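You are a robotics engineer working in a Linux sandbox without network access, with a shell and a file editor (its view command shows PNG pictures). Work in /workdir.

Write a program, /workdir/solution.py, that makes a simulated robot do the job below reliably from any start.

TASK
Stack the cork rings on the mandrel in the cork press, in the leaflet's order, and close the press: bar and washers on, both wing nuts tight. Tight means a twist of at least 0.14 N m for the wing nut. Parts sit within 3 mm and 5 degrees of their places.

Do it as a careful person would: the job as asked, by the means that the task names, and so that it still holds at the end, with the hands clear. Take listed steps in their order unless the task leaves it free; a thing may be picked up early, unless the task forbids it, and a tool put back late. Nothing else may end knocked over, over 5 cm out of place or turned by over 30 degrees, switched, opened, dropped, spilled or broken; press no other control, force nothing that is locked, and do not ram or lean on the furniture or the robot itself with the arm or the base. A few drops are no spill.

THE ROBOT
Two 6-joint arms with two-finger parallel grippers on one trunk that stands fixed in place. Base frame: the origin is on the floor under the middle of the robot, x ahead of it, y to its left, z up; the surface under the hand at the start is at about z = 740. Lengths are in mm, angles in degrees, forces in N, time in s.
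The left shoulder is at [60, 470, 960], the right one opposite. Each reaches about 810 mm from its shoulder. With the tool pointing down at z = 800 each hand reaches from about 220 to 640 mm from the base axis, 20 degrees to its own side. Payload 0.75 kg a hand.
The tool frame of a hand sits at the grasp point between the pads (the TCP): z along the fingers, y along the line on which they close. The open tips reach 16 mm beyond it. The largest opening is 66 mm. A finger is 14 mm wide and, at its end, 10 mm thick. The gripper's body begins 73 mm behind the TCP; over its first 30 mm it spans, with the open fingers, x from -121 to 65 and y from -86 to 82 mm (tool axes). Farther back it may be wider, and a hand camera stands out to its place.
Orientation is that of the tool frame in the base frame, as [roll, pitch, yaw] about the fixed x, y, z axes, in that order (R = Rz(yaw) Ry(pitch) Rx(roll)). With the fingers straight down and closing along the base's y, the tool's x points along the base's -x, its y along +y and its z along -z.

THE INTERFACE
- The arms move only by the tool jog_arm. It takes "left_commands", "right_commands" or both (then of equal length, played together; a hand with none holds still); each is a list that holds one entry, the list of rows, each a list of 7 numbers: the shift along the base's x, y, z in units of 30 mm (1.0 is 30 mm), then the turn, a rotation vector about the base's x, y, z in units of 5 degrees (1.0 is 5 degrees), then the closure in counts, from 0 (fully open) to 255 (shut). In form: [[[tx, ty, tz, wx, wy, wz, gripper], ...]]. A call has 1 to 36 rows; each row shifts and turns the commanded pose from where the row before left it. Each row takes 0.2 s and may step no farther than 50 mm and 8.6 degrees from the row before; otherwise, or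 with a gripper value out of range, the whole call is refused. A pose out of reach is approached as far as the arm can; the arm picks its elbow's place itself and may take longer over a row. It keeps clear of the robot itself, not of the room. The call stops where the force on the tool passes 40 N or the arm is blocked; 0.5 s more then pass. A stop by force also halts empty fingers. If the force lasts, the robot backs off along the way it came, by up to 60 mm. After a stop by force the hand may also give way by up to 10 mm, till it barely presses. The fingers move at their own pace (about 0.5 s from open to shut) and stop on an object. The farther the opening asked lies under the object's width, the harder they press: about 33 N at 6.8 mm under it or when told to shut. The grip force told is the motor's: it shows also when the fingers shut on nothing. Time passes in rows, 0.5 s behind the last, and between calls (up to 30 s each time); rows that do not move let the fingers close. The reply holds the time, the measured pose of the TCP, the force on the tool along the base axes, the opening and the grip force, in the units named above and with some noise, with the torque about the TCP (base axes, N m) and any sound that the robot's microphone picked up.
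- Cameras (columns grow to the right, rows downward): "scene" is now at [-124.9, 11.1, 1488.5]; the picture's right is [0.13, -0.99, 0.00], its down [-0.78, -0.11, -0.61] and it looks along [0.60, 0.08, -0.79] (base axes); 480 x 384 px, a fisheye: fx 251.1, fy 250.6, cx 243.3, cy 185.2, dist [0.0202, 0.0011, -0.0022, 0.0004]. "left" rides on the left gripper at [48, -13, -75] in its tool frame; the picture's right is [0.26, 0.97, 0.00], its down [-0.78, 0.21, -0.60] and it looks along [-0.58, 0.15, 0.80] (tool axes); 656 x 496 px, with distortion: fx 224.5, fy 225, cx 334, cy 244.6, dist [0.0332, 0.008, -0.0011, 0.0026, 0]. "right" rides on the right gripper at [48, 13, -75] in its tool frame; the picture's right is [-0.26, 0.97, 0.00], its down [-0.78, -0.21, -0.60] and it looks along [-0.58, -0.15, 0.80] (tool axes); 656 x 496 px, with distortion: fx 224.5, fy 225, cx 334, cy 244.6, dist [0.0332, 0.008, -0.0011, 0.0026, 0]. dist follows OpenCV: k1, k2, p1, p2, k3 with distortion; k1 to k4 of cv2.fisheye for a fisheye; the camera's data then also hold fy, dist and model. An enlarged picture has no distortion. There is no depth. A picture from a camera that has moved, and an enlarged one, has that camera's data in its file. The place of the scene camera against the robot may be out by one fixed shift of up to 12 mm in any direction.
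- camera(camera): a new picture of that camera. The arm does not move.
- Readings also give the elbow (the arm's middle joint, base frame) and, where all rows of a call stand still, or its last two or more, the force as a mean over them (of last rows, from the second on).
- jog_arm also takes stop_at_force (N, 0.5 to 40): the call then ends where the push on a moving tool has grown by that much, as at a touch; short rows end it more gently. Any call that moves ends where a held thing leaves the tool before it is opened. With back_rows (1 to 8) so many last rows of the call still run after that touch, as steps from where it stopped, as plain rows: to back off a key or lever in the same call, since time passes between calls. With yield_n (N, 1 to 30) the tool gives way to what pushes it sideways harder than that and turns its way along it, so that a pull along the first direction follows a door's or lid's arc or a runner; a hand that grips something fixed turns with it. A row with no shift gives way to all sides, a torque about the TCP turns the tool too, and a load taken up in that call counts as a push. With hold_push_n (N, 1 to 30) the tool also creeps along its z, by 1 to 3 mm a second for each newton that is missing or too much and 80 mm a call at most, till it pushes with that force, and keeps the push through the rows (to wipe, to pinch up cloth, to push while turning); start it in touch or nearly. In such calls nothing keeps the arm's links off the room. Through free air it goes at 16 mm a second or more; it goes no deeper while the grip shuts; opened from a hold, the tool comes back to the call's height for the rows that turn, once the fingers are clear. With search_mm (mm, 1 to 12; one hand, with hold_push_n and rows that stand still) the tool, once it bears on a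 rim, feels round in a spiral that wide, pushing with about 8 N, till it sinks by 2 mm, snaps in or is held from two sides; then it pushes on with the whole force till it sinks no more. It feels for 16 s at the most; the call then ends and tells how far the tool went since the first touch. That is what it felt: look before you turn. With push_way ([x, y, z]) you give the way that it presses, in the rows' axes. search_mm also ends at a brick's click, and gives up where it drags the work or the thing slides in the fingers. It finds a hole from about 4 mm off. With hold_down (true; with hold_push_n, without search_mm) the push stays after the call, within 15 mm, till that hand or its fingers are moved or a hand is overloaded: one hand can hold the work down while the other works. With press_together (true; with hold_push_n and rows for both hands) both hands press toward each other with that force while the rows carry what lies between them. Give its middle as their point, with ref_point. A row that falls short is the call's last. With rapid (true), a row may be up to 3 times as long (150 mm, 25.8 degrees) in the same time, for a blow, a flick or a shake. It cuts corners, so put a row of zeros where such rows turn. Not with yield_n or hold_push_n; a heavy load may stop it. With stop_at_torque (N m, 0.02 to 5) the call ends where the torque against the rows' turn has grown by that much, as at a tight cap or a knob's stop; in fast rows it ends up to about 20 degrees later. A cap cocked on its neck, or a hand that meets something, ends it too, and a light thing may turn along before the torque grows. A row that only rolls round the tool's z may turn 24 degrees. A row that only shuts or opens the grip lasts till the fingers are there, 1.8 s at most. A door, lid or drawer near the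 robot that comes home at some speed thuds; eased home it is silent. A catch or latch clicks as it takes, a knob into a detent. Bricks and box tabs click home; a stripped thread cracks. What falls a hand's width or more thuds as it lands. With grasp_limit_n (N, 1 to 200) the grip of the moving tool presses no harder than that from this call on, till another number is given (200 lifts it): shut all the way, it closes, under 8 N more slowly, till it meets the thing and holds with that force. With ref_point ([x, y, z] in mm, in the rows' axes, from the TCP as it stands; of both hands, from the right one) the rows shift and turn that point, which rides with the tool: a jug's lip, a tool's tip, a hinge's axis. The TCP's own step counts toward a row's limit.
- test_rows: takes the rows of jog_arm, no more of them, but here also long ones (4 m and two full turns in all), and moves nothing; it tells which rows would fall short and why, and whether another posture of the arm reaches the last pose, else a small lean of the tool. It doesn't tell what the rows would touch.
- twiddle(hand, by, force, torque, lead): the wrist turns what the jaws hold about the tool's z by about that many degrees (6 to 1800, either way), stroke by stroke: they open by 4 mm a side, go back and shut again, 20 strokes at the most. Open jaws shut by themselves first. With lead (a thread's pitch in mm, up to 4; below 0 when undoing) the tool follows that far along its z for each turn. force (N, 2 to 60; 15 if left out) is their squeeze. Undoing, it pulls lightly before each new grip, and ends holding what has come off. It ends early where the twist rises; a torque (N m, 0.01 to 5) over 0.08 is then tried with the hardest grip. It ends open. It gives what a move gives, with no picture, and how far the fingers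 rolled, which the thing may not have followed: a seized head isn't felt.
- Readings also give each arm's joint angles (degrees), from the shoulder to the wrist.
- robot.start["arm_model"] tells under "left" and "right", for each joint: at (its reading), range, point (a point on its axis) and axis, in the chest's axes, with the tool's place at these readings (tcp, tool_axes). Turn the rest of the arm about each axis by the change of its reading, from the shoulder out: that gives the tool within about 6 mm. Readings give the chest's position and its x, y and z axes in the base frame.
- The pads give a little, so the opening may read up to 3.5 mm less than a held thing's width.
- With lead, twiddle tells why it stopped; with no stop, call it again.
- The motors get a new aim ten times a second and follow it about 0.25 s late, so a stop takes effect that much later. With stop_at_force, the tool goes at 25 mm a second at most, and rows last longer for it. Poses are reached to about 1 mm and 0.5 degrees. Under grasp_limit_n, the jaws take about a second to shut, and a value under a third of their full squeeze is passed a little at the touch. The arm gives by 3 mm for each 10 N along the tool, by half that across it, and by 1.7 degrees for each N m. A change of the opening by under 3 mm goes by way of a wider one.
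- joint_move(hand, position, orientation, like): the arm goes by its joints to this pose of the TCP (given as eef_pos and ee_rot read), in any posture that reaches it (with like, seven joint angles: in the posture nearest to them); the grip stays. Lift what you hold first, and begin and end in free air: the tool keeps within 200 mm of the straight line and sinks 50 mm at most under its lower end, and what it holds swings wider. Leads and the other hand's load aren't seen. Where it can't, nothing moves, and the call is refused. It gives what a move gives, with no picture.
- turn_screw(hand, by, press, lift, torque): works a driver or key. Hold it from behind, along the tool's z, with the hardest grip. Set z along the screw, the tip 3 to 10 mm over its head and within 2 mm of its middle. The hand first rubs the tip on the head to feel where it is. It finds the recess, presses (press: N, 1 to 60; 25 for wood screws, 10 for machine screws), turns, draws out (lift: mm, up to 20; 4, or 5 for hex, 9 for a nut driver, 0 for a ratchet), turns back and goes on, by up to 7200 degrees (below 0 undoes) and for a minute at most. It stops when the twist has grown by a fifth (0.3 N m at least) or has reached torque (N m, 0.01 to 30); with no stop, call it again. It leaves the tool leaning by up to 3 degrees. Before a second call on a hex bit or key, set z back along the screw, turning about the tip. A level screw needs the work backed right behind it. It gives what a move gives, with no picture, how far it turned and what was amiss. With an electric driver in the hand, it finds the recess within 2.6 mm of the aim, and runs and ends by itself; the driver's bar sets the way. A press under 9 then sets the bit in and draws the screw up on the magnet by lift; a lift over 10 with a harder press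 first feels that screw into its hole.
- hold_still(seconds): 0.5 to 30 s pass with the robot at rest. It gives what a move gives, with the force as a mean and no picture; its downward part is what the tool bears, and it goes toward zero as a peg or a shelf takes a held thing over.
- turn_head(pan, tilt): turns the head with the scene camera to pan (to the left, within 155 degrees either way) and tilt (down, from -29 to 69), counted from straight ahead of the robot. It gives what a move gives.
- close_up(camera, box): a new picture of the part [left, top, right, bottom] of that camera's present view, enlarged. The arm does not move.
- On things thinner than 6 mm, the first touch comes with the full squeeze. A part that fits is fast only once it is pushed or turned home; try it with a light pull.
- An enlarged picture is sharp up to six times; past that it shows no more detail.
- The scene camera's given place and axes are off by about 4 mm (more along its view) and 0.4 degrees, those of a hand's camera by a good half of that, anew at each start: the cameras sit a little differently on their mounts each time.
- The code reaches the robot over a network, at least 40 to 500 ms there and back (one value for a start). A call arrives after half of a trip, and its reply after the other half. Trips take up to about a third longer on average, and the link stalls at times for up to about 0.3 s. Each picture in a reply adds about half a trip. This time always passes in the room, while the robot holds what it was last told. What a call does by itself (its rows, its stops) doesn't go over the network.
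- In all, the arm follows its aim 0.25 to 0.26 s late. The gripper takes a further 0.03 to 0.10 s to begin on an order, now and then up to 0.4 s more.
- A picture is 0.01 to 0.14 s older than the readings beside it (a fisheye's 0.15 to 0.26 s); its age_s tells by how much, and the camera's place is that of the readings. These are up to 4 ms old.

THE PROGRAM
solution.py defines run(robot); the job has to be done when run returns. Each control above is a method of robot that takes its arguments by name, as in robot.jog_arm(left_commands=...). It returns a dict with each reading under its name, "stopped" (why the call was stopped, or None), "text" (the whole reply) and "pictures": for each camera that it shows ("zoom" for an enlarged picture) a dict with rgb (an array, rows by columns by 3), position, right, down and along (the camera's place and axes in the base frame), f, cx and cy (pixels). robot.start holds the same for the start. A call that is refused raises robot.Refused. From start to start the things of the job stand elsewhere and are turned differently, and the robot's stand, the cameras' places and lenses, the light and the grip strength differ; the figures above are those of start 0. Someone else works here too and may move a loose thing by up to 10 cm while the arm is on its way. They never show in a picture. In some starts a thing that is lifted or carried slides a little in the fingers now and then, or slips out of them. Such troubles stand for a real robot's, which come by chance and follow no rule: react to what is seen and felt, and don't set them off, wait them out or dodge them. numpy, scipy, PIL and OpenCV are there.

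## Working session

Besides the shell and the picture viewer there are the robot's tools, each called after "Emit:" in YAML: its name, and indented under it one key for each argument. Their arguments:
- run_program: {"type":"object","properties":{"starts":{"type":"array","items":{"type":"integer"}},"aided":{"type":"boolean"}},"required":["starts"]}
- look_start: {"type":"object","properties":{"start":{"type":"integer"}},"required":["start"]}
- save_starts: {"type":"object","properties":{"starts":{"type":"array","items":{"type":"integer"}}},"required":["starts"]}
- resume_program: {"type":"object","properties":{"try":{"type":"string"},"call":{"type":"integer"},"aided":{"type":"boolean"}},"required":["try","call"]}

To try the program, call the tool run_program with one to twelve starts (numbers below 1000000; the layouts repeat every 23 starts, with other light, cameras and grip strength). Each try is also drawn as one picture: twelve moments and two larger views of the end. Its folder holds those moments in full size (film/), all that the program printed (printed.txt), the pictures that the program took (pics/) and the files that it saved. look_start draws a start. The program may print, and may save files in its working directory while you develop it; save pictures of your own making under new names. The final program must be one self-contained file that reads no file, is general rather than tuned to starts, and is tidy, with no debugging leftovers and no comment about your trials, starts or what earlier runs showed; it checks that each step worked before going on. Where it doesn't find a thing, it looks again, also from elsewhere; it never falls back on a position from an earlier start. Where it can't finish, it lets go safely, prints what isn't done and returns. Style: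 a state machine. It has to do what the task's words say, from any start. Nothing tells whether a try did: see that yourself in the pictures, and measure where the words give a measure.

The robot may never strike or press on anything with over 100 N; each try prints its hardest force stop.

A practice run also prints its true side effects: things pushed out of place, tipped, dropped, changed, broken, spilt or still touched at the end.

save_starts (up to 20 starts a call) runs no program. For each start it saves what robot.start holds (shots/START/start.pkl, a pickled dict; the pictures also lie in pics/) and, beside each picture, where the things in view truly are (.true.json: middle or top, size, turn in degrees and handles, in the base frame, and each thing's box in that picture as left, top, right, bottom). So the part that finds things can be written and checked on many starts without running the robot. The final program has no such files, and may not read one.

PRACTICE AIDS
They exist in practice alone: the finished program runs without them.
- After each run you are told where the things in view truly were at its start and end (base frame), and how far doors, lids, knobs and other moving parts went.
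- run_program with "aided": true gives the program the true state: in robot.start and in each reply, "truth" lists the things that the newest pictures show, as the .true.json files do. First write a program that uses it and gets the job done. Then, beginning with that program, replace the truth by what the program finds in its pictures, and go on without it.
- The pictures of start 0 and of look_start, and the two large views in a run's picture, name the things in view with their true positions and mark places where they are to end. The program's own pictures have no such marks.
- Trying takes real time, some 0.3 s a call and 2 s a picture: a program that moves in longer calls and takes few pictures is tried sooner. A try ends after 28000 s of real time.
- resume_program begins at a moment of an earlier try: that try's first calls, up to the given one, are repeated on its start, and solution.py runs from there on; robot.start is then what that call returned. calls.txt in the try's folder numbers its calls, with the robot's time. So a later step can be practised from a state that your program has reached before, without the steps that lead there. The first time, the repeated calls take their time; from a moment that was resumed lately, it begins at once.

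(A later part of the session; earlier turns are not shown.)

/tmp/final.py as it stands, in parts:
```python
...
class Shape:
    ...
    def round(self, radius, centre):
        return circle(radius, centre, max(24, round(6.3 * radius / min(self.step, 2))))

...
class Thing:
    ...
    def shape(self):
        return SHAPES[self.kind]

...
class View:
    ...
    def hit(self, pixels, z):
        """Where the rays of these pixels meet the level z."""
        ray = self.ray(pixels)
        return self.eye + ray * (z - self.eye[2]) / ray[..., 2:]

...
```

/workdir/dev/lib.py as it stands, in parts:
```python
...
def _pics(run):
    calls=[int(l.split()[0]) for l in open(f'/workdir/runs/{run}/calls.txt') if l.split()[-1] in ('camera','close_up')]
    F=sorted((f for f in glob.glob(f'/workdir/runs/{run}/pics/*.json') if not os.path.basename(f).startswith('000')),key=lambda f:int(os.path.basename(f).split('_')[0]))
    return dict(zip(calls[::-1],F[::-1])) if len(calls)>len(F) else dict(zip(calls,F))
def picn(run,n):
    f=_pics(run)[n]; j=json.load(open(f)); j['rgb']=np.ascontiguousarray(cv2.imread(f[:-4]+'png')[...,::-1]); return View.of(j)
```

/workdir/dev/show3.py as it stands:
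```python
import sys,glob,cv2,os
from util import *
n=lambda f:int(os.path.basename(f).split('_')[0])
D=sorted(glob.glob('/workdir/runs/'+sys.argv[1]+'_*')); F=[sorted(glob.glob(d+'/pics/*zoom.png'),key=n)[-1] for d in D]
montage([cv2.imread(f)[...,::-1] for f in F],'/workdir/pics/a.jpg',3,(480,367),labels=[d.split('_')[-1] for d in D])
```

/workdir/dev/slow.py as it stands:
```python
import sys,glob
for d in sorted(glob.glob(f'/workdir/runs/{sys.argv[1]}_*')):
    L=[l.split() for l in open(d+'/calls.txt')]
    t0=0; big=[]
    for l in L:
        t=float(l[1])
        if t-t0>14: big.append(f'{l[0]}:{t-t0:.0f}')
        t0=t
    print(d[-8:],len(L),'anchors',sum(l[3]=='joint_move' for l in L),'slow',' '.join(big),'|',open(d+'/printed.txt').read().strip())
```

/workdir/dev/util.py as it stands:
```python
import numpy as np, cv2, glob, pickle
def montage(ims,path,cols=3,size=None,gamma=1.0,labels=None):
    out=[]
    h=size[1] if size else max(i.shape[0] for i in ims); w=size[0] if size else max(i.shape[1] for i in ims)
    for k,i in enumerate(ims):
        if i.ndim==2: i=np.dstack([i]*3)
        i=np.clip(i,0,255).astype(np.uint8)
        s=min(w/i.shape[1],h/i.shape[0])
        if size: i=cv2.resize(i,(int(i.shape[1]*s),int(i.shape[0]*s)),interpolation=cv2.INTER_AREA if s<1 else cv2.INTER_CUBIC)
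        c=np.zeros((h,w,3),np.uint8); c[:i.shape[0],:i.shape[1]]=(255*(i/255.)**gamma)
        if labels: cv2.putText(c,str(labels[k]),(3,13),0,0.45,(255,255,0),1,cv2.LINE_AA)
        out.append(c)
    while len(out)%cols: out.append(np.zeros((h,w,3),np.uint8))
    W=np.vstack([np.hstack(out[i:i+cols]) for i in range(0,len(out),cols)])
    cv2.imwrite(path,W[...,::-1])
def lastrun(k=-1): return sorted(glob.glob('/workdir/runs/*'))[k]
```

View /workdir/pics/a.jpg

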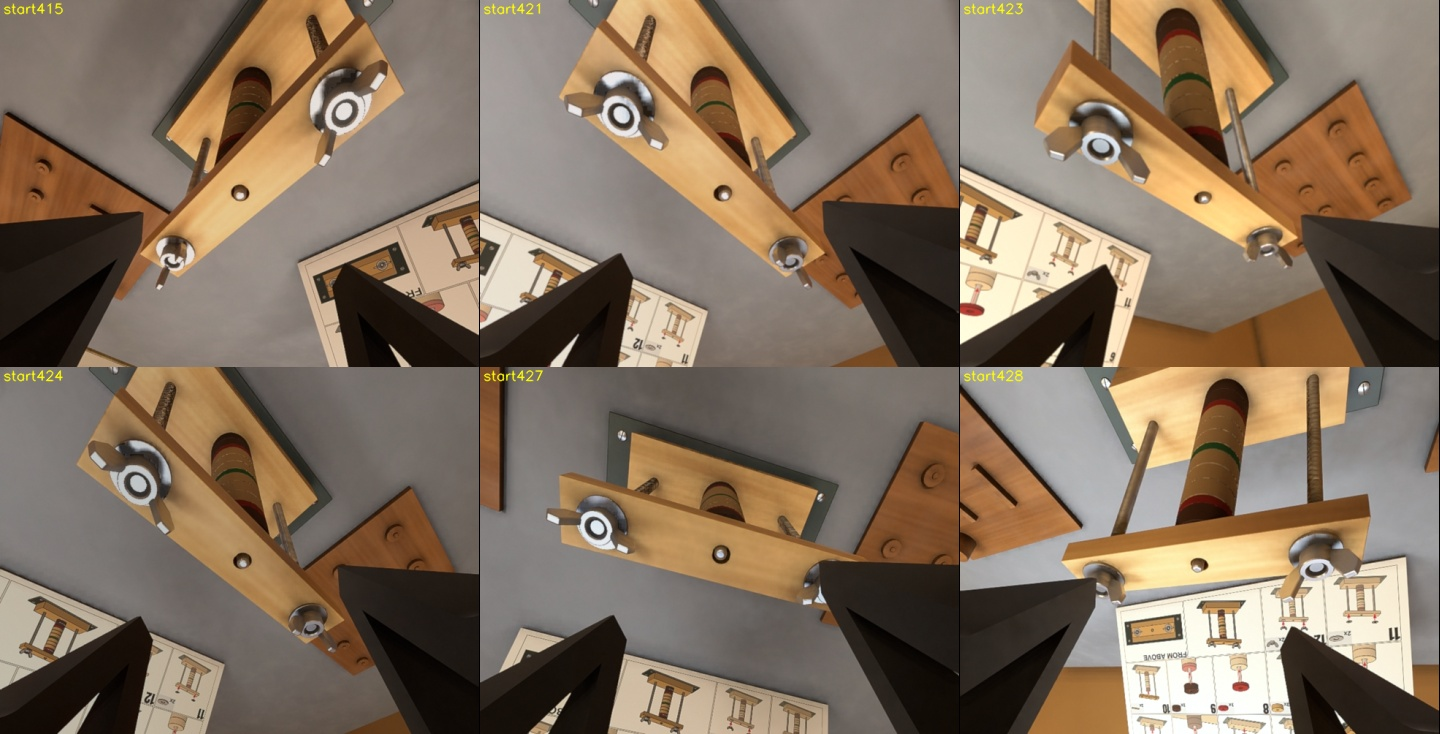

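Emit:
run_program:
  starts: [429,431,432,434,435,436]

```text
start 429: the program ran to its end; ended at 2049 s after 944 calls; force stops 0; side effects: none; picture: runs/046_start429/film.png
truly, at the start (base frame, mm): burl cork ring middle [349.0, 11.0, 746.0], turned -133.0 degrees; burl cork ring middle [552.0, 240.0, 746.0], turned 116.0 degrees; trim cork ring middle [271.0, 143.0, 743.0], turned -46.0 degrees; plain cork ring middle [336.0, 73.0, 746.0], turned 120.0 degrees; plain cork ring middle [289.0, 286.0, 746.0], turned 138.0 degrees; plain cork ring middle [658.0, 325.0, 746.0], turned 105.0 degrees; trim cork ring middle [411.0, 297.0, 751.0], turned 156.0 degrees; plain cork ring middle [543.0, 11.0, 746.0], turned 156.0 degrees; plain cork ring middle [547.0, 69.0, 746.0], turned 40.0 degrees; plain cork ring middle [500.0, -105.0, 746.0], turned -32.0 degrees; trim cork ring middle [547.0, 128.0, 743.0], turned -47.0 degrees; burl cork ring middle [280.0, 77.0, 746.0], turned 179.0 degrees; steel mandrel middle [491.0, -370.0, 836.0], turned 90.0 degrees; press bar middle [358.0, -182.0, 752.0], turned -177.0 degrees; wide washer middle [566.0, -363.0, 741.0], turned 126.0 degrees; wing nut middle [306.0, -314.0, 749.0], turned 18.0 degrees
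truly, at the end (base frame, mm): burl cork ring middle [425.0, -30.0, 776.0], turned -128.0 degrees; burl cork ring middle [425.0, -29.0, 896.0], turned 47.0 degrees; trim cork ring middle [425.0, -30.0, 798.0], turned -151.0 degrees; plain cork ring middle [425.0, -30.0, 808.0], turned 89.0 degrees; plain cork ring middle [425.0, -30.0, 865.0], turned -135.0 degrees; plain cork ring middle [425.0, -30.0, 833.0], turned 50.0 degrees; trim cork ring middle [425.0, -30.0, 842.0], turned -175.0 degrees; plain cork ring middle [425.0, -30.0, 877.0], turned 149.0 degrees; plain cork ring middle [425.0, -30.0, 852.0], turned 22.0 degrees; plain cork ring middle [425.0, -30.0, 820.0], turned -130.0 degrees; trim cork ring middle [425.0, -30.0, 887.0], turned -99.0 degrees; burl cork ring middle [425.0, -30.0, 789.0], turned 91.0 degrees; steel mandrel middle [425.0, -30.0, 832.0], turned 0.0 degrees; press bar middle [425.0, -30.0, 909.0], turned -90.0 degrees; wide washer middle [425.0, 28.0, 917.0], turned -69.0 degrees; wide washer middle [425.0, -88.0, 917.0], turned -151.0 degrees
The press is stacked and closed.

start 431: the program ran to its end; ended at 1670 s after 1051 calls; force stops 0; side effects: none; picture: runs/046_start431/film.png
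truly, at the start (base frame, mm): burl cork ring middle [608.0, 196.0, 746.0], turned 52.0 degrees; burl cork ring middle [321.0, 335.0, 746.0], turned -144.0 degrees; trim cork ring middle [578.0, 362.0, 749.0], turned -82.0 degrees; plain cork ring middle [472.0, 219.0, 750.0], turned 172.0 degrees; plain cork ring middle [339.0, 405.0, 746.0], turned 18.0 degrees; plain cork ring middle [383.0, 217.0, 746.0], turned 121.0 degrees; trim cork ring middle [393.0, 549.0, 743.0], turned 6.0 degrees; plain cork ring middle [649.0, 424.0, 746.0], turned 29.0 degrees; plain cork ring middle [348.0, 67.0, 746.0], turned 94.0 degrees; plain cork ring middle [615.0, 557.0, 746.0], turned -8.0 degrees; trim cork ring middle [482.0, 579.0, 743.0], turned 117.0 degrees; burl cork ring middle [486.0, 502.0, 754.0], turned -97.0 degrees; steel mandrel middle [531.0, -186.0, 836.0], turned 85.0 degrees; press bar middle [317.0, -61.0, 747.0], turned -97.0 degrees; wide washer middle [393.0, -95.0, 749.0], turned 63.0 degrees; wide washer middle [358.0, -288.0, 741.0], turned -70.0 degrees
truly, at the end (base frame, mm): burl cork ring middle [475.0, 120.0, 789.0], turned 117.0 degrees; burl cork ring middle [475.0, 120.0, 896.0], turned 76.0 degrees; trim cork ring middle [475.0, 120.0, 798.0], turned -83.0 degrees; plain cork ring middle [475.0, 120.0, 877.0], turned -90.0 degrees; plain cork ring middle [475.0, 120.0, 864.0], turned 90.0 degrees; plain cork ring middle [475.0, 120.0, 852.0], turned 23.0 degrees; trim cork ring middle [475.0, 120.0, 842.0], turned -157.0 degrees; plain cork ring middle [475.0, 120.0, 833.0], turned -37.0 degrees; plain cork ring middle [475.0, 120.0, 820.0], turned 53.0 degrees; plain cork ring middle [475.0, 120.0, 808.0], turned -100.0 degrees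; trim cork ring middle [475.0, 121.0, 886.0], turned -5.0 degrees; burl cork ring middle [475.0, 120.0, 776.0], turned 177.0 degrees; steel mandrel middle [475.0, 120.0, 832.0], turned 150.0 degrees; press bar middle [476.0, 121.0, 909.0], turned -90.0 degrees; wide washer middle [475.0, 178.0, 917.0], turned 149.0 degrees; wide washer middle [475.0, 62.0, 917.0], turned 48.0 degrees
The press is stacked and closed.

start 432: the program ran to its end; ended at 1726 s after 1034 calls; force stops 0; side effects: none; picture: runs/046_start432/film.png
truly, at the start (base frame, mm): burl cork ring middle [350.0, 428.0, 746.0], turned 170.0 degrees; burl cork ring middle [376.0, 65.0, 746.0], turned 167.0 degrees; trim cork ring middle [323.0, 374.0, 743.0], turned 52.0 degrees; plain cork ring middle [603.0, 136.0, 746.0], turned 46.0 degrees; plain cork ring middle [704.0, 401.0, 746.0], turned 13.0 degrees; plain cork ring middle [336.0, 272.0, 746.0], turned 169.0 degrees; trim cork ring middle [399.0, 338.0, 751.0], turned -158.0 degrees; plain cork ring middle [441.0, 475.0, 746.0], turned -23.0 degrees; plain cork ring middle [325.0, 164.0, 746.0], turned -160.0 degrees; plain cork ring middle [591.0, 57.0, 746.0], turned -25.0 degrees; trim cork ring middle [560.0, 249.0, 756.0], turned -32.0 degrees; burl cork ring middle [497.0, -97.0, 749.0], turned 158.0 degrees; steel mandrel middle [495.0, -311.0, 836.0], turned 96.0 degrees; press bar middle [342.0, -88.0, 751.0], turned -67.0 degrees; wide washer middle [329.0, -145.0, 746.0], turned 102.0 degrees; wide washer middle [615.0, -356.0, 741.0], turned 89.0 degrees
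truly, at the end (base frame, mm): burl cork ring middle [475.0, 20.0, 789.0], turned -84.0 degrees; burl cork ring middle [475.0, 20.0, 776.0], turned 119.0 degrees; trim cork ring middle [476.0, 20.0, 886.0], turned -90.0 degrees; plain cork ring middle [475.0, 20.0, 820.0], turned 121.0 degrees; plain cork ring middle [476.0, 20.0, 852.0], turned -23.0 degrees; plain cork ring middle [476.0, 20.0, 864.0], turned 72.0 degrees; trim cork ring middle [476.0, 20.0, 842.0], turned 67.0 degrees; plain cork ring middle [475.0, 20.0, 833.0], turned -119.0 degrees; plain cork ring middle [475.0, 20.0, 808.0], turned -16.0 degrees; plain cork ring middle [476.0, 20.0, 877.0], turned -27.0 degrees; trim cork ring middle [475.0, 20.0, 798.0], turned -51.0 degrees; burl cork ring middle [476.0, 20.0, 896.0], turned 125.0 degrees; steel mandrel middle [475.0, 20.0, 832.0], turned 0.0 degrees; press bar middle [475.0, 19.0, 909.0], turned -89.0 degrees; wide washer middle [475.0, 78.0, 917.0], turned 150.0 degrees; wide washer middle [475.0, -38.0, 917.0], turned 140.0 degrees
The press is stacked and closed.

start 434: the program ran to its end; ended at 1962 s after 1028 calls; force stops 0; side effects: none; picture: runs/046_start434/film.png
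truly, at the start (base frame, mm): burl cork ring middle [495.0, 374.0, 746.0], turned -88.0 degrees; burl cork ring middle [579.0, -69.0, 746.0], turned -19.0 degrees; trim cork ring middle [425.0, -72.0, 745.0], turned -5.0 degrees; plain cork ring middle [325.0, 74.0, 746.0], turned -69.0 degrees; plain cork ring middle [347.0, -83.0, 746.0], turned 33.0 degrees; plain cork ring middle [642.0, 188.0, 746.0], turned 146.0 degrees; trim cork ring middle [525.0, 205.0, 754.0], turned 159.0 degrees; plain cork ring middle [472.0, 181.0, 758.0], turned -102.0 degrees; plain cork ring middle [371.0, 275.0, 752.0], turned 99.0 degrees; trim cork ring middle [325.0, 182.0, 743.0], turned 52.0 degrees; burl cork ring middle [478.0, 87.0, 759.0], turned -168.0 degrees; steel mandrel middle [485.0, -431.0, 836.0], turned 84.0 degrees; press bar middle [344.0, -297.0, 759.0], turned -136.0 degrees; wide washer middle [327.0, -18.0, 741.0], turned 153.0 degrees; wide washer middle [375.0, -502.0, 741.0], turned 30.0 degrees; wing nut middle [589.0, -363.0, 749.0], turned 167.0 degrees
truly, at the end (base frame, mm): burl cork ring middle [475.0, -80.0, 776.0], turned 157.0 degrees; burl cork ring middle [476.0, -80.0, 896.0], turned -107.0 degrees; trim cork ring middle [475.0, -80.0, 798.0], turned 0.0 degrees; plain cork ring middle [475.0, -80.0, 820.0], turned -164.0 degrees; plain cork ring middle [475.0, -80.0, 808.0], turned 14.0 degrees; plain cork ring middle [476.0, -81.0, 864.0], turned 148.0 degrees; trim cork ring middle [476.0, -80.0, 842.0], turned 151.0 degrees; plain cork ring middle [476.0, -81.0, 852.0], turned 150.0 degrees; plain cork ring middle [476.0, -81.0, 877.0], turned -145.0 degrees; plain cork ring middle [476.0, -80.0, 833.0], turned 20.0 degrees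; trim cork ring middle [476.0, -81.0, 886.0], turned -62.0 degrees; burl cork ring middle [475.0, -80.0, 789.0], turned -90.0 degrees; steel mandrel middle [475.0, -80.0, 832.0], turned 0.0 degrees; press bar middle [475.0, -80.0, 909.0], turned 89.0 degrees; wide washer middle [475.0, -139.0, 917.0], turned 122.0 degrees; wide washer middle [475.0, -23.0, 917.0], turned -9.0 degrees
The press is stacked and closed.

start 435: the program ran to its end; ended at 2266 s after 1143 calls; force stops 0; side effects: none; picture: runs/046_start435/film.png
truly, at the start (base frame, mm): burl cork ring middle [603.0, 203.0, 746.0], turned -119.0 degrees; burl cork ring middle [657.0, 271.0, 746.0], turned -151.0 degrees; trim cork ring middle [329.0, 247.0, 743.0], turned -169.0 degrees; plain cork ring middle [582.0, -60.0, 746.0], turned -10.0 degrees; plain cork ring middle [341.0, 12.0, 746.0], turned 51.0 degrees; plain cork ring middle [622.0, 40.0, 746.0], turned -140.0 degrees; trim cork ring middle [575.0, 395.0, 743.0], turned 168.0 degrees; plain cork ring middle [462.0, 85.0, 758.0], turned -7.0 degrees; plain cork ring middle [341.0, 366.0, 746.0], turned 27.0 degrees; plain cork ring middle [479.0, 364.0, 746.0], turned 63.0 degrees; trim cork ring middle [329.0, 139.0, 743.0], turned -31.0 degrees; burl cork ring middle [429.0, 142.0, 754.0], turned 157.0 degrees; steel mandrel middle [534.0, -386.0, 836.0], turned 92.0 degrees; press bar middle [355.0, -310.0, 757.0], turned 20.0 degrees; wide washer middle [474.0, -435.0, 741.0], turned 124.0 degrees; wide washer middle [631.0, -159.0, 741.0], turned -130.0 degrees
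truly, at the end (base frame, mm): burl cork ring middle [475.0, -80.0, 776.0], turned -177.0 degrees; burl cork ring middle [475.0, -80.0, 896.0], turned -154.0 degrees; trim cork ring middle [475.0, -80.0, 887.0], turned 87.0 degrees; plain cork ring middle [475.0, -80.0, 877.0], turned -93.0 degrees; plain cork ring middle [475.0, -80.0, 808.0], turned 49.0 degrees; plain cork ring middle [475.0, -80.0, 864.0], turned 180.0 degrees; trim cork ring middle [475.0, -80.0, 842.0], turned 118.0 degrees; plain cork ring middle [475.0, -80.0, 820.0], turned -17.0 degrees; plain cork ring middle [475.0, -80.0, 852.0], turned -114.0 degrees; plain cork ring middle [475.0, -80.0, 833.0], turned -40.0 degrees; trim cork ring middle [475.0, -80.0, 798.0], turned -107.0 degrees; burl cork ring middle [475.0, -80.0, 789.0], turned 153.0 degrees; steel mandrel middle [475.0, -80.0, 832.0], turned 0.0 degrees; press bar middle [476.0, -81.0, 909.0], turned 90.0 degrees; wide washer middle [475.0, -139.0, 917.0], turned -116.0 degrees; wide washer middle [475.0, -23.0, 917.0], turned -88.0 degrees
The press is stacked and closed.

start 436: the program ran to its end; ended at 2151 s after 1069 calls; force stops 0; side effects: none; picture: runs/046_start436/film.png
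truly, at the start (base frame, mm): burl cork ring middle [521.0, 471.0, 746.0], turned 81.0 degrees; burl cork ring middle [605.0, -75.0, 746.0], turned -52.0 degrees; trim cork ring middle [384.0, 172.0, 743.0], turned -77.0 degrees; plain cork ring middle [685.0, 346.0, 746.0], turned -45.0 degrees; plain cork ring middle [400.0, 72.0, 746.0], turned -98.0 degrees; plain cork ring middle [376.0, 240.0, 746.0], turned 43.0 degrees; trim cork ring middle [576.0, 138.0, 755.0], turned 167.0 degrees; plain cork ring middle [559.0, 244.0, 754.0], turned 39.0 degrees; plain cork ring middle [439.0, 17.0, 746.0], turned -140.0 degrees; plain cork ring middle [380.0, -103.0, 746.0], turned -46.0 degrees; trim cork ring middle [633.0, 408.0, 743.0], turned -168.0 degrees; burl cork ring middle [495.0, 163.0, 754.0], turned 102.0 degrees; steel mandrel middle [591.0, -370.0, 836.0], turned 90.0 degrees; press bar middle [677.0, -300.0, 747.0], turned -111.0 degrees; wide washer middle [448.0, -441.0, 741.0], turned -169.0 degrees; wide washer middle [417.0, -157.0, 741.0], turned 157.0 degrees
truly, at the end (base frame, mm): burl cork ring middle [525.0, -30.0, 789.0], turned -9.0 degrees; burl cork ring middle [526.0, -30.0, 896.0], turned -120.0 degrees; trim cork ring middle [525.0, -30.0, 798.0], turned -120.0 degrees; plain cork ring middle [525.0, -30.0, 864.0], turned -50.0 degrees; plain cork ring middle [525.0, -30.0, 820.0], turned -119.0 degrees; plain cork ring middle [525.0, -30.0, 852.0], turned -80.0 degrees; trim cork ring middle [525.0, -30.0, 842.0], turned -145.0 degrees; plain cork ring middle [525.0, -30.0, 877.0], turned -29.0 degrees; plain cork ring middle [525.0, -30.0, 833.0], turned -149.0 degrees; plain cork ring middle [525.0, -30.0, 808.0], turned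 -19.0 degrees; trim cork ring middle [525.0, -30.0, 886.0], turned 176.0 degrees; burl cork ring middle [525.0, -30.0, 776.0], turned 84.0 degrees; steel mandrel middle [525.0, -30.0, 832.0], turned 30.0 degrees; press bar middle [525.0, -30.0, 909.0], turned -89.0 degrees; wide washer middle [526.0, 28.0, 917.0], turned 147.0 degrees; wide washer middle [526.0, -88.0, 917.0], turned 92.0 degrees
The press is stacked and closed.
```

```bash
cd /workdir; python3 dev/slow.py 046; cd dev; python3 show3.py 046
```

```text
start429 944 anchors 8 slow 14:32 93:15 107:20 478:32 494:14 507:18 | The press is stacked and closed.
start431 1051 anchors 11 slow 14:31 | The press is stacked and closed.
start432 1034 anchors 11 slow 14:31 101:21 487:15 | The press is stacked and closed.
start434 1028 anchors 11 slow 14:31 321:31 | The press is stacked and closed.
start435 1143 anchors 13 slow 14:30 163:18 398:17 | The press is stacked and closed.
start436 1069 anchors 9 slow 14:31 440:14 610:25 623:26 | The press is stacked and closed.
```

View /workdir/pics/a.jpg

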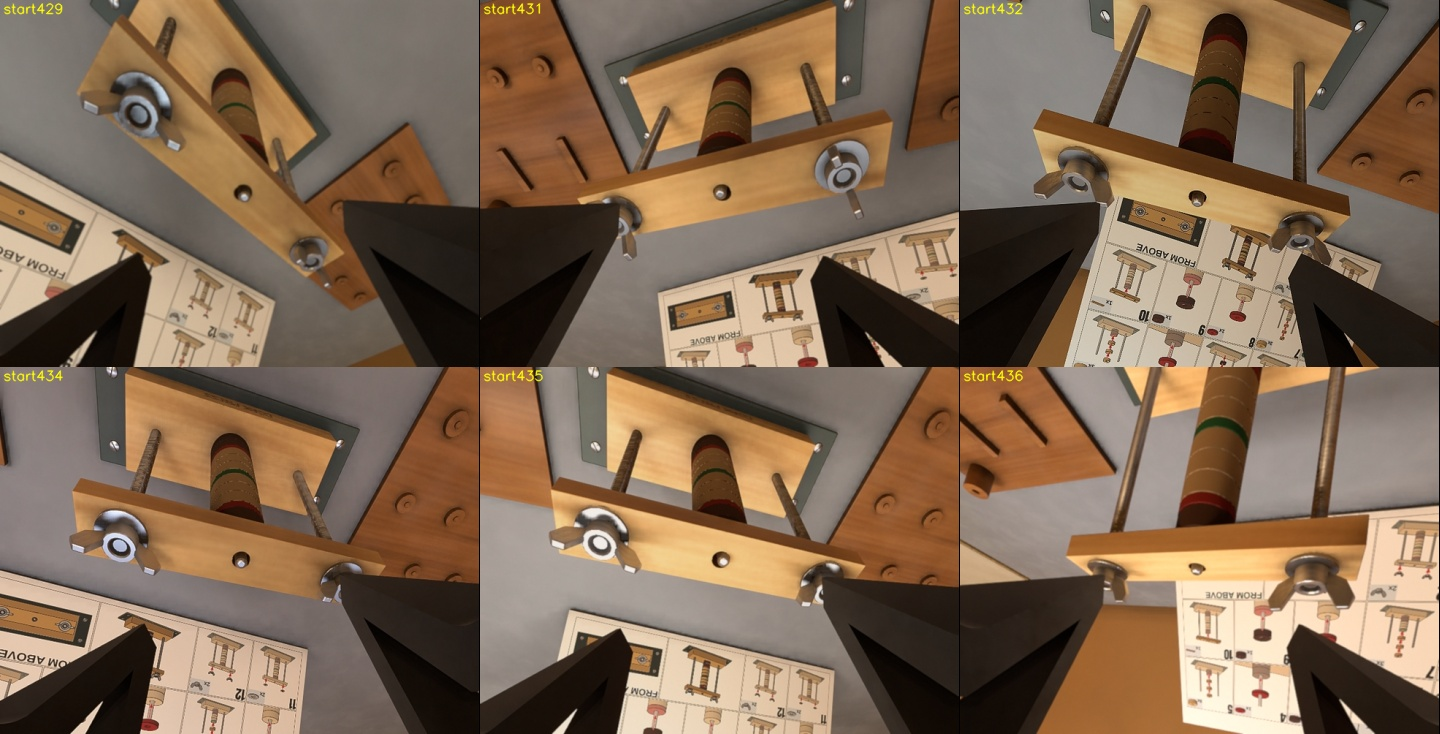

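```bash
cd /workdir; cmp solution.py dev/final_v2.py && cmp solution.py runs/046_start436/solution.py && echo same; python3 - <<'EOF'
import glob,re
for d in sorted(glob.glob('runs/04[56]_*')):
    L=[l.split() for l in open(d+'/calls.txt')]
    s=''.join({'jog_arm':'j','close_up':'Z','camera':'C','joint_move':'M','turn_head':'H'}[l[3]] for l in L)
    print(d[5:], 'searches at', [m.start()+1 for m in re.finditer('Z{10}',s)][1:], 'hovers', len(re.findall('CZ',s)))
EOF
```

```text
same
045_start415 searches at [] hovers 44
045_start421 searches at [] hovers 46
045_start423 searches at [577] hovers 52
045_start424 searches at [] hovers 46
045_start427 searches at [490] hovers 50
045_start428 searches at [267] hovers 44
046_start429 searches at [97, 497] hovers 45
046_start431 searches at [] hovers 48
046_start432 searches at [91, 477] hovers 48
046_start434 searches at [311] hovers 50
046_start435 searches at [] hovers 51
046_start436 searches at [613] hovers 47
```

```bash
cd /workdir/dev; cat > show4.py <<'EOF'
import glob,re,os,cv2
from util import *
n=lambda f:int(os.path.basename(f).split('_')[0])
ims=[];lab=[]
for d in sorted(glob.glob('/workdir/runs/04[56]_*')):
    L=[l.split() for l in open(d+'/calls.txt')]
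    s=''.join({'jog_arm':'j','close_up':'Z','camera':'C','joint_move':'M','turn_head':'H'}[l[3]] for l in L)
    calls=[i+1 for i,c in enumerate(s) if c in 'ZC']
    F=sorted([f for f in glob.glob(d+'/pics/*.png') if n(f)>0],key=n)
    P=dict(zip(calls[::-1],F[::-1])) if len(calls)>len(F) else dict(zip(calls,F))
    for m in list(re.finditer('Z{10}',s))[1:]:
        c=[k for k in calls if k<m.start()+1][-3:]
        print(d[-3:],len(calls),len(F),c,s[c[0]-1:m.start()+1])
        for k in c: ims.append(cv2.imread(P[k])[...,::-1]); lab.append(f'{d[-3:]} {k}')
montage(ims,'/workdir/pics/a.jpg',6,(300,229),labels=lab)
EOF
python3 show4.py
```

```text
423 212 212 [556, 558, 570] ZjZjjjjjjjjjjjZjjjMjjZ
427 221 221 [475, 476, 478] CZjZjjjjjjjjMjjZ
428 191 191 [257, 262, 263] ZjjjjCZjjjZ
429 204 204 [88, 91, 92] ZjjCZjjjjZ
429 204 204 [483, 485, 493] ZjZjjjjjjjZjjjZ
432 209 209 [79, 86, 87] ZjjjjjjCZjjjZ
432 209 209 [460, 461, 463] CZjZjjjjjjjjjjMjjZ
434 212 212 [297, 306, 307] ZjjjjjjjjCZjjjZ
436 197 197 [603, 608, 609] ZjjjjCZjjjZ
```

View /workdir/pics/a.jpg

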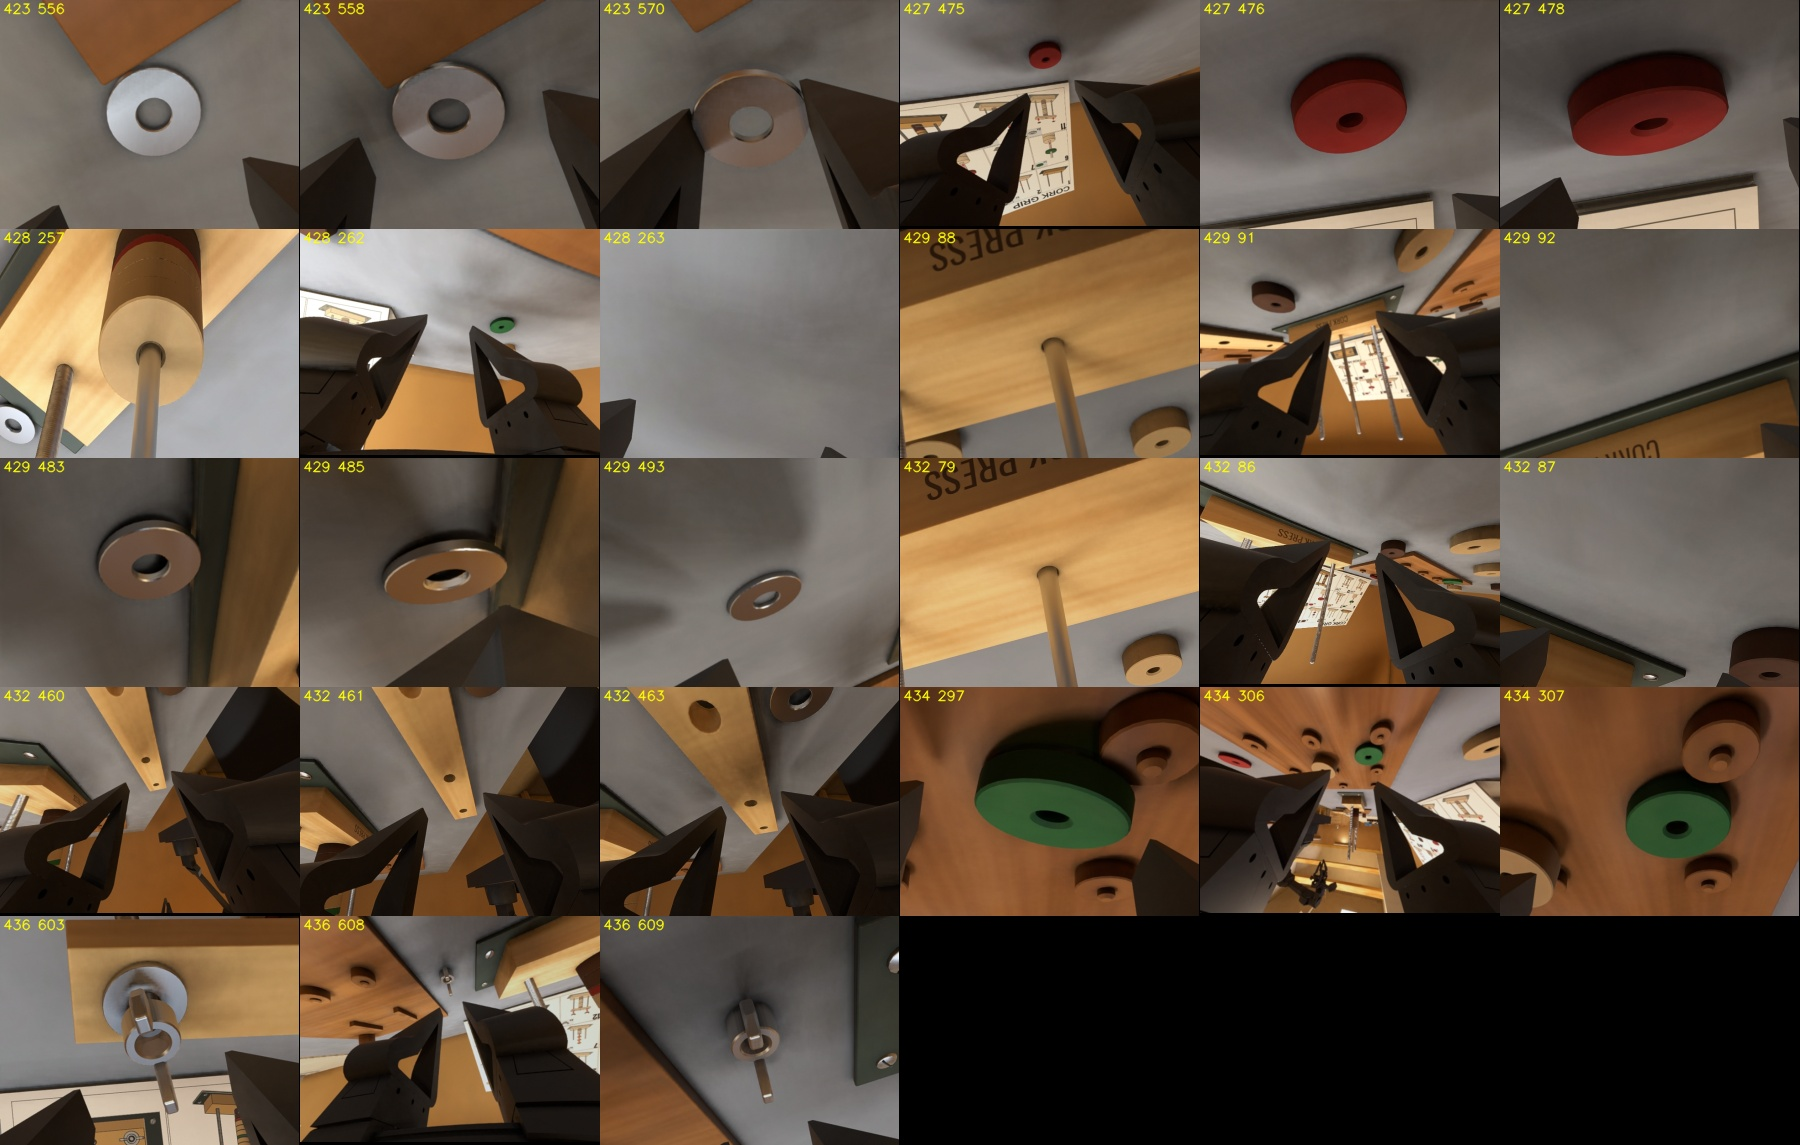

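```bash
cd /workdir/dev; cat > show5.py <<'EOF'
from lib import *
ims=[];lab=[]
for run,before,after in (('045_start423',558,587),('045_start427',478,500),('046_start432',463,487)):
    P=lib_p=__import__('lib')._pics(run); ks=[before]+[k for k in P if k>=after][:4]
    for k in ks:
        v=picn(run,k); ims.append(v.rgb); c=v.hit(np.array(v.rgb.shape[1::-1])/2,745).round()[:2]; lab.append(f'{run[-3:]} {k} {c}')
montage(ims,'/workdir/pics/a.jpg',5,(330,250),labels=lab)
EOF
python3 show5.py
```

```text
(no output)
```

View /workdir/pics/a.jpg

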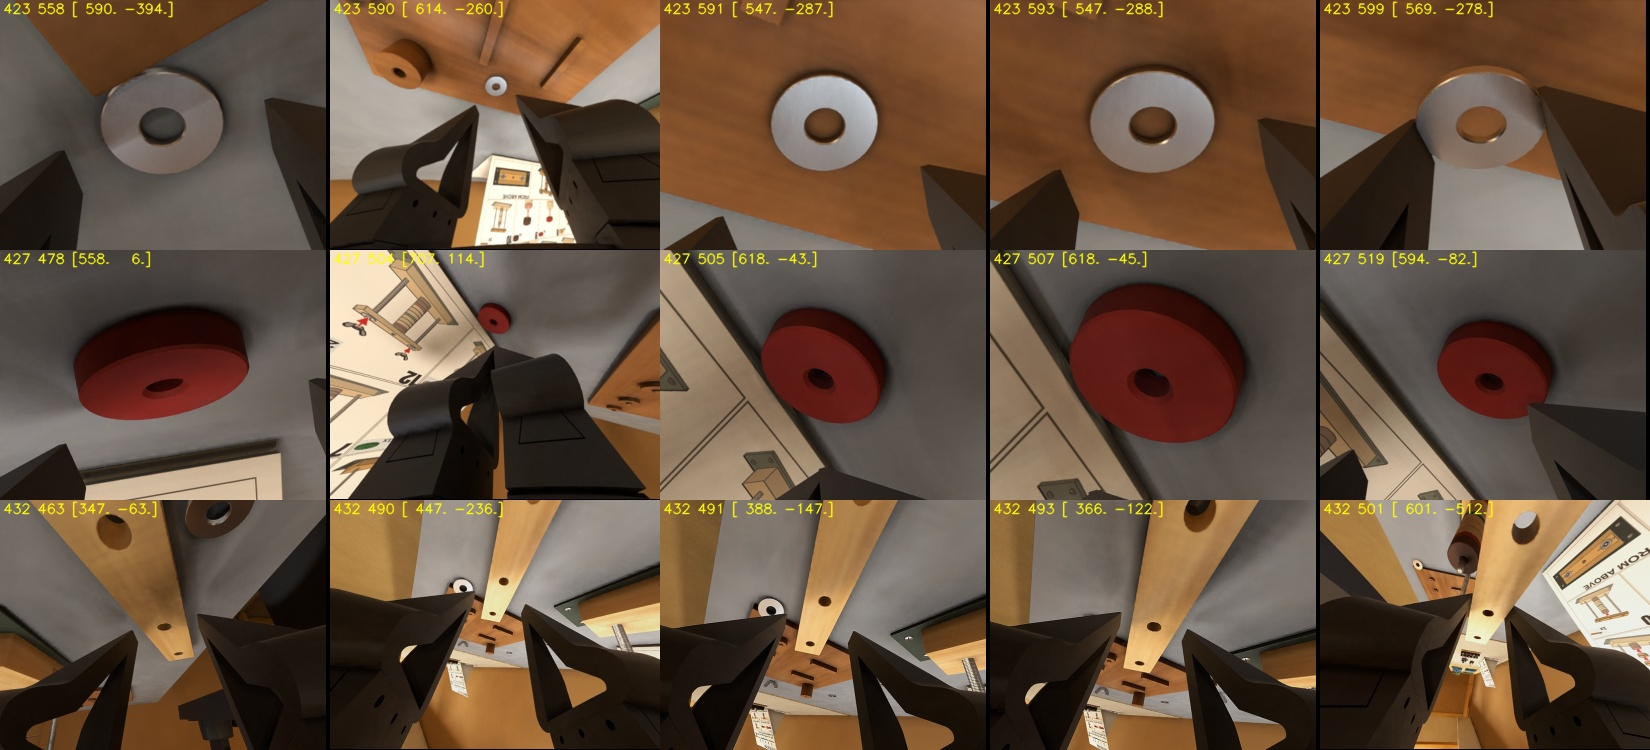

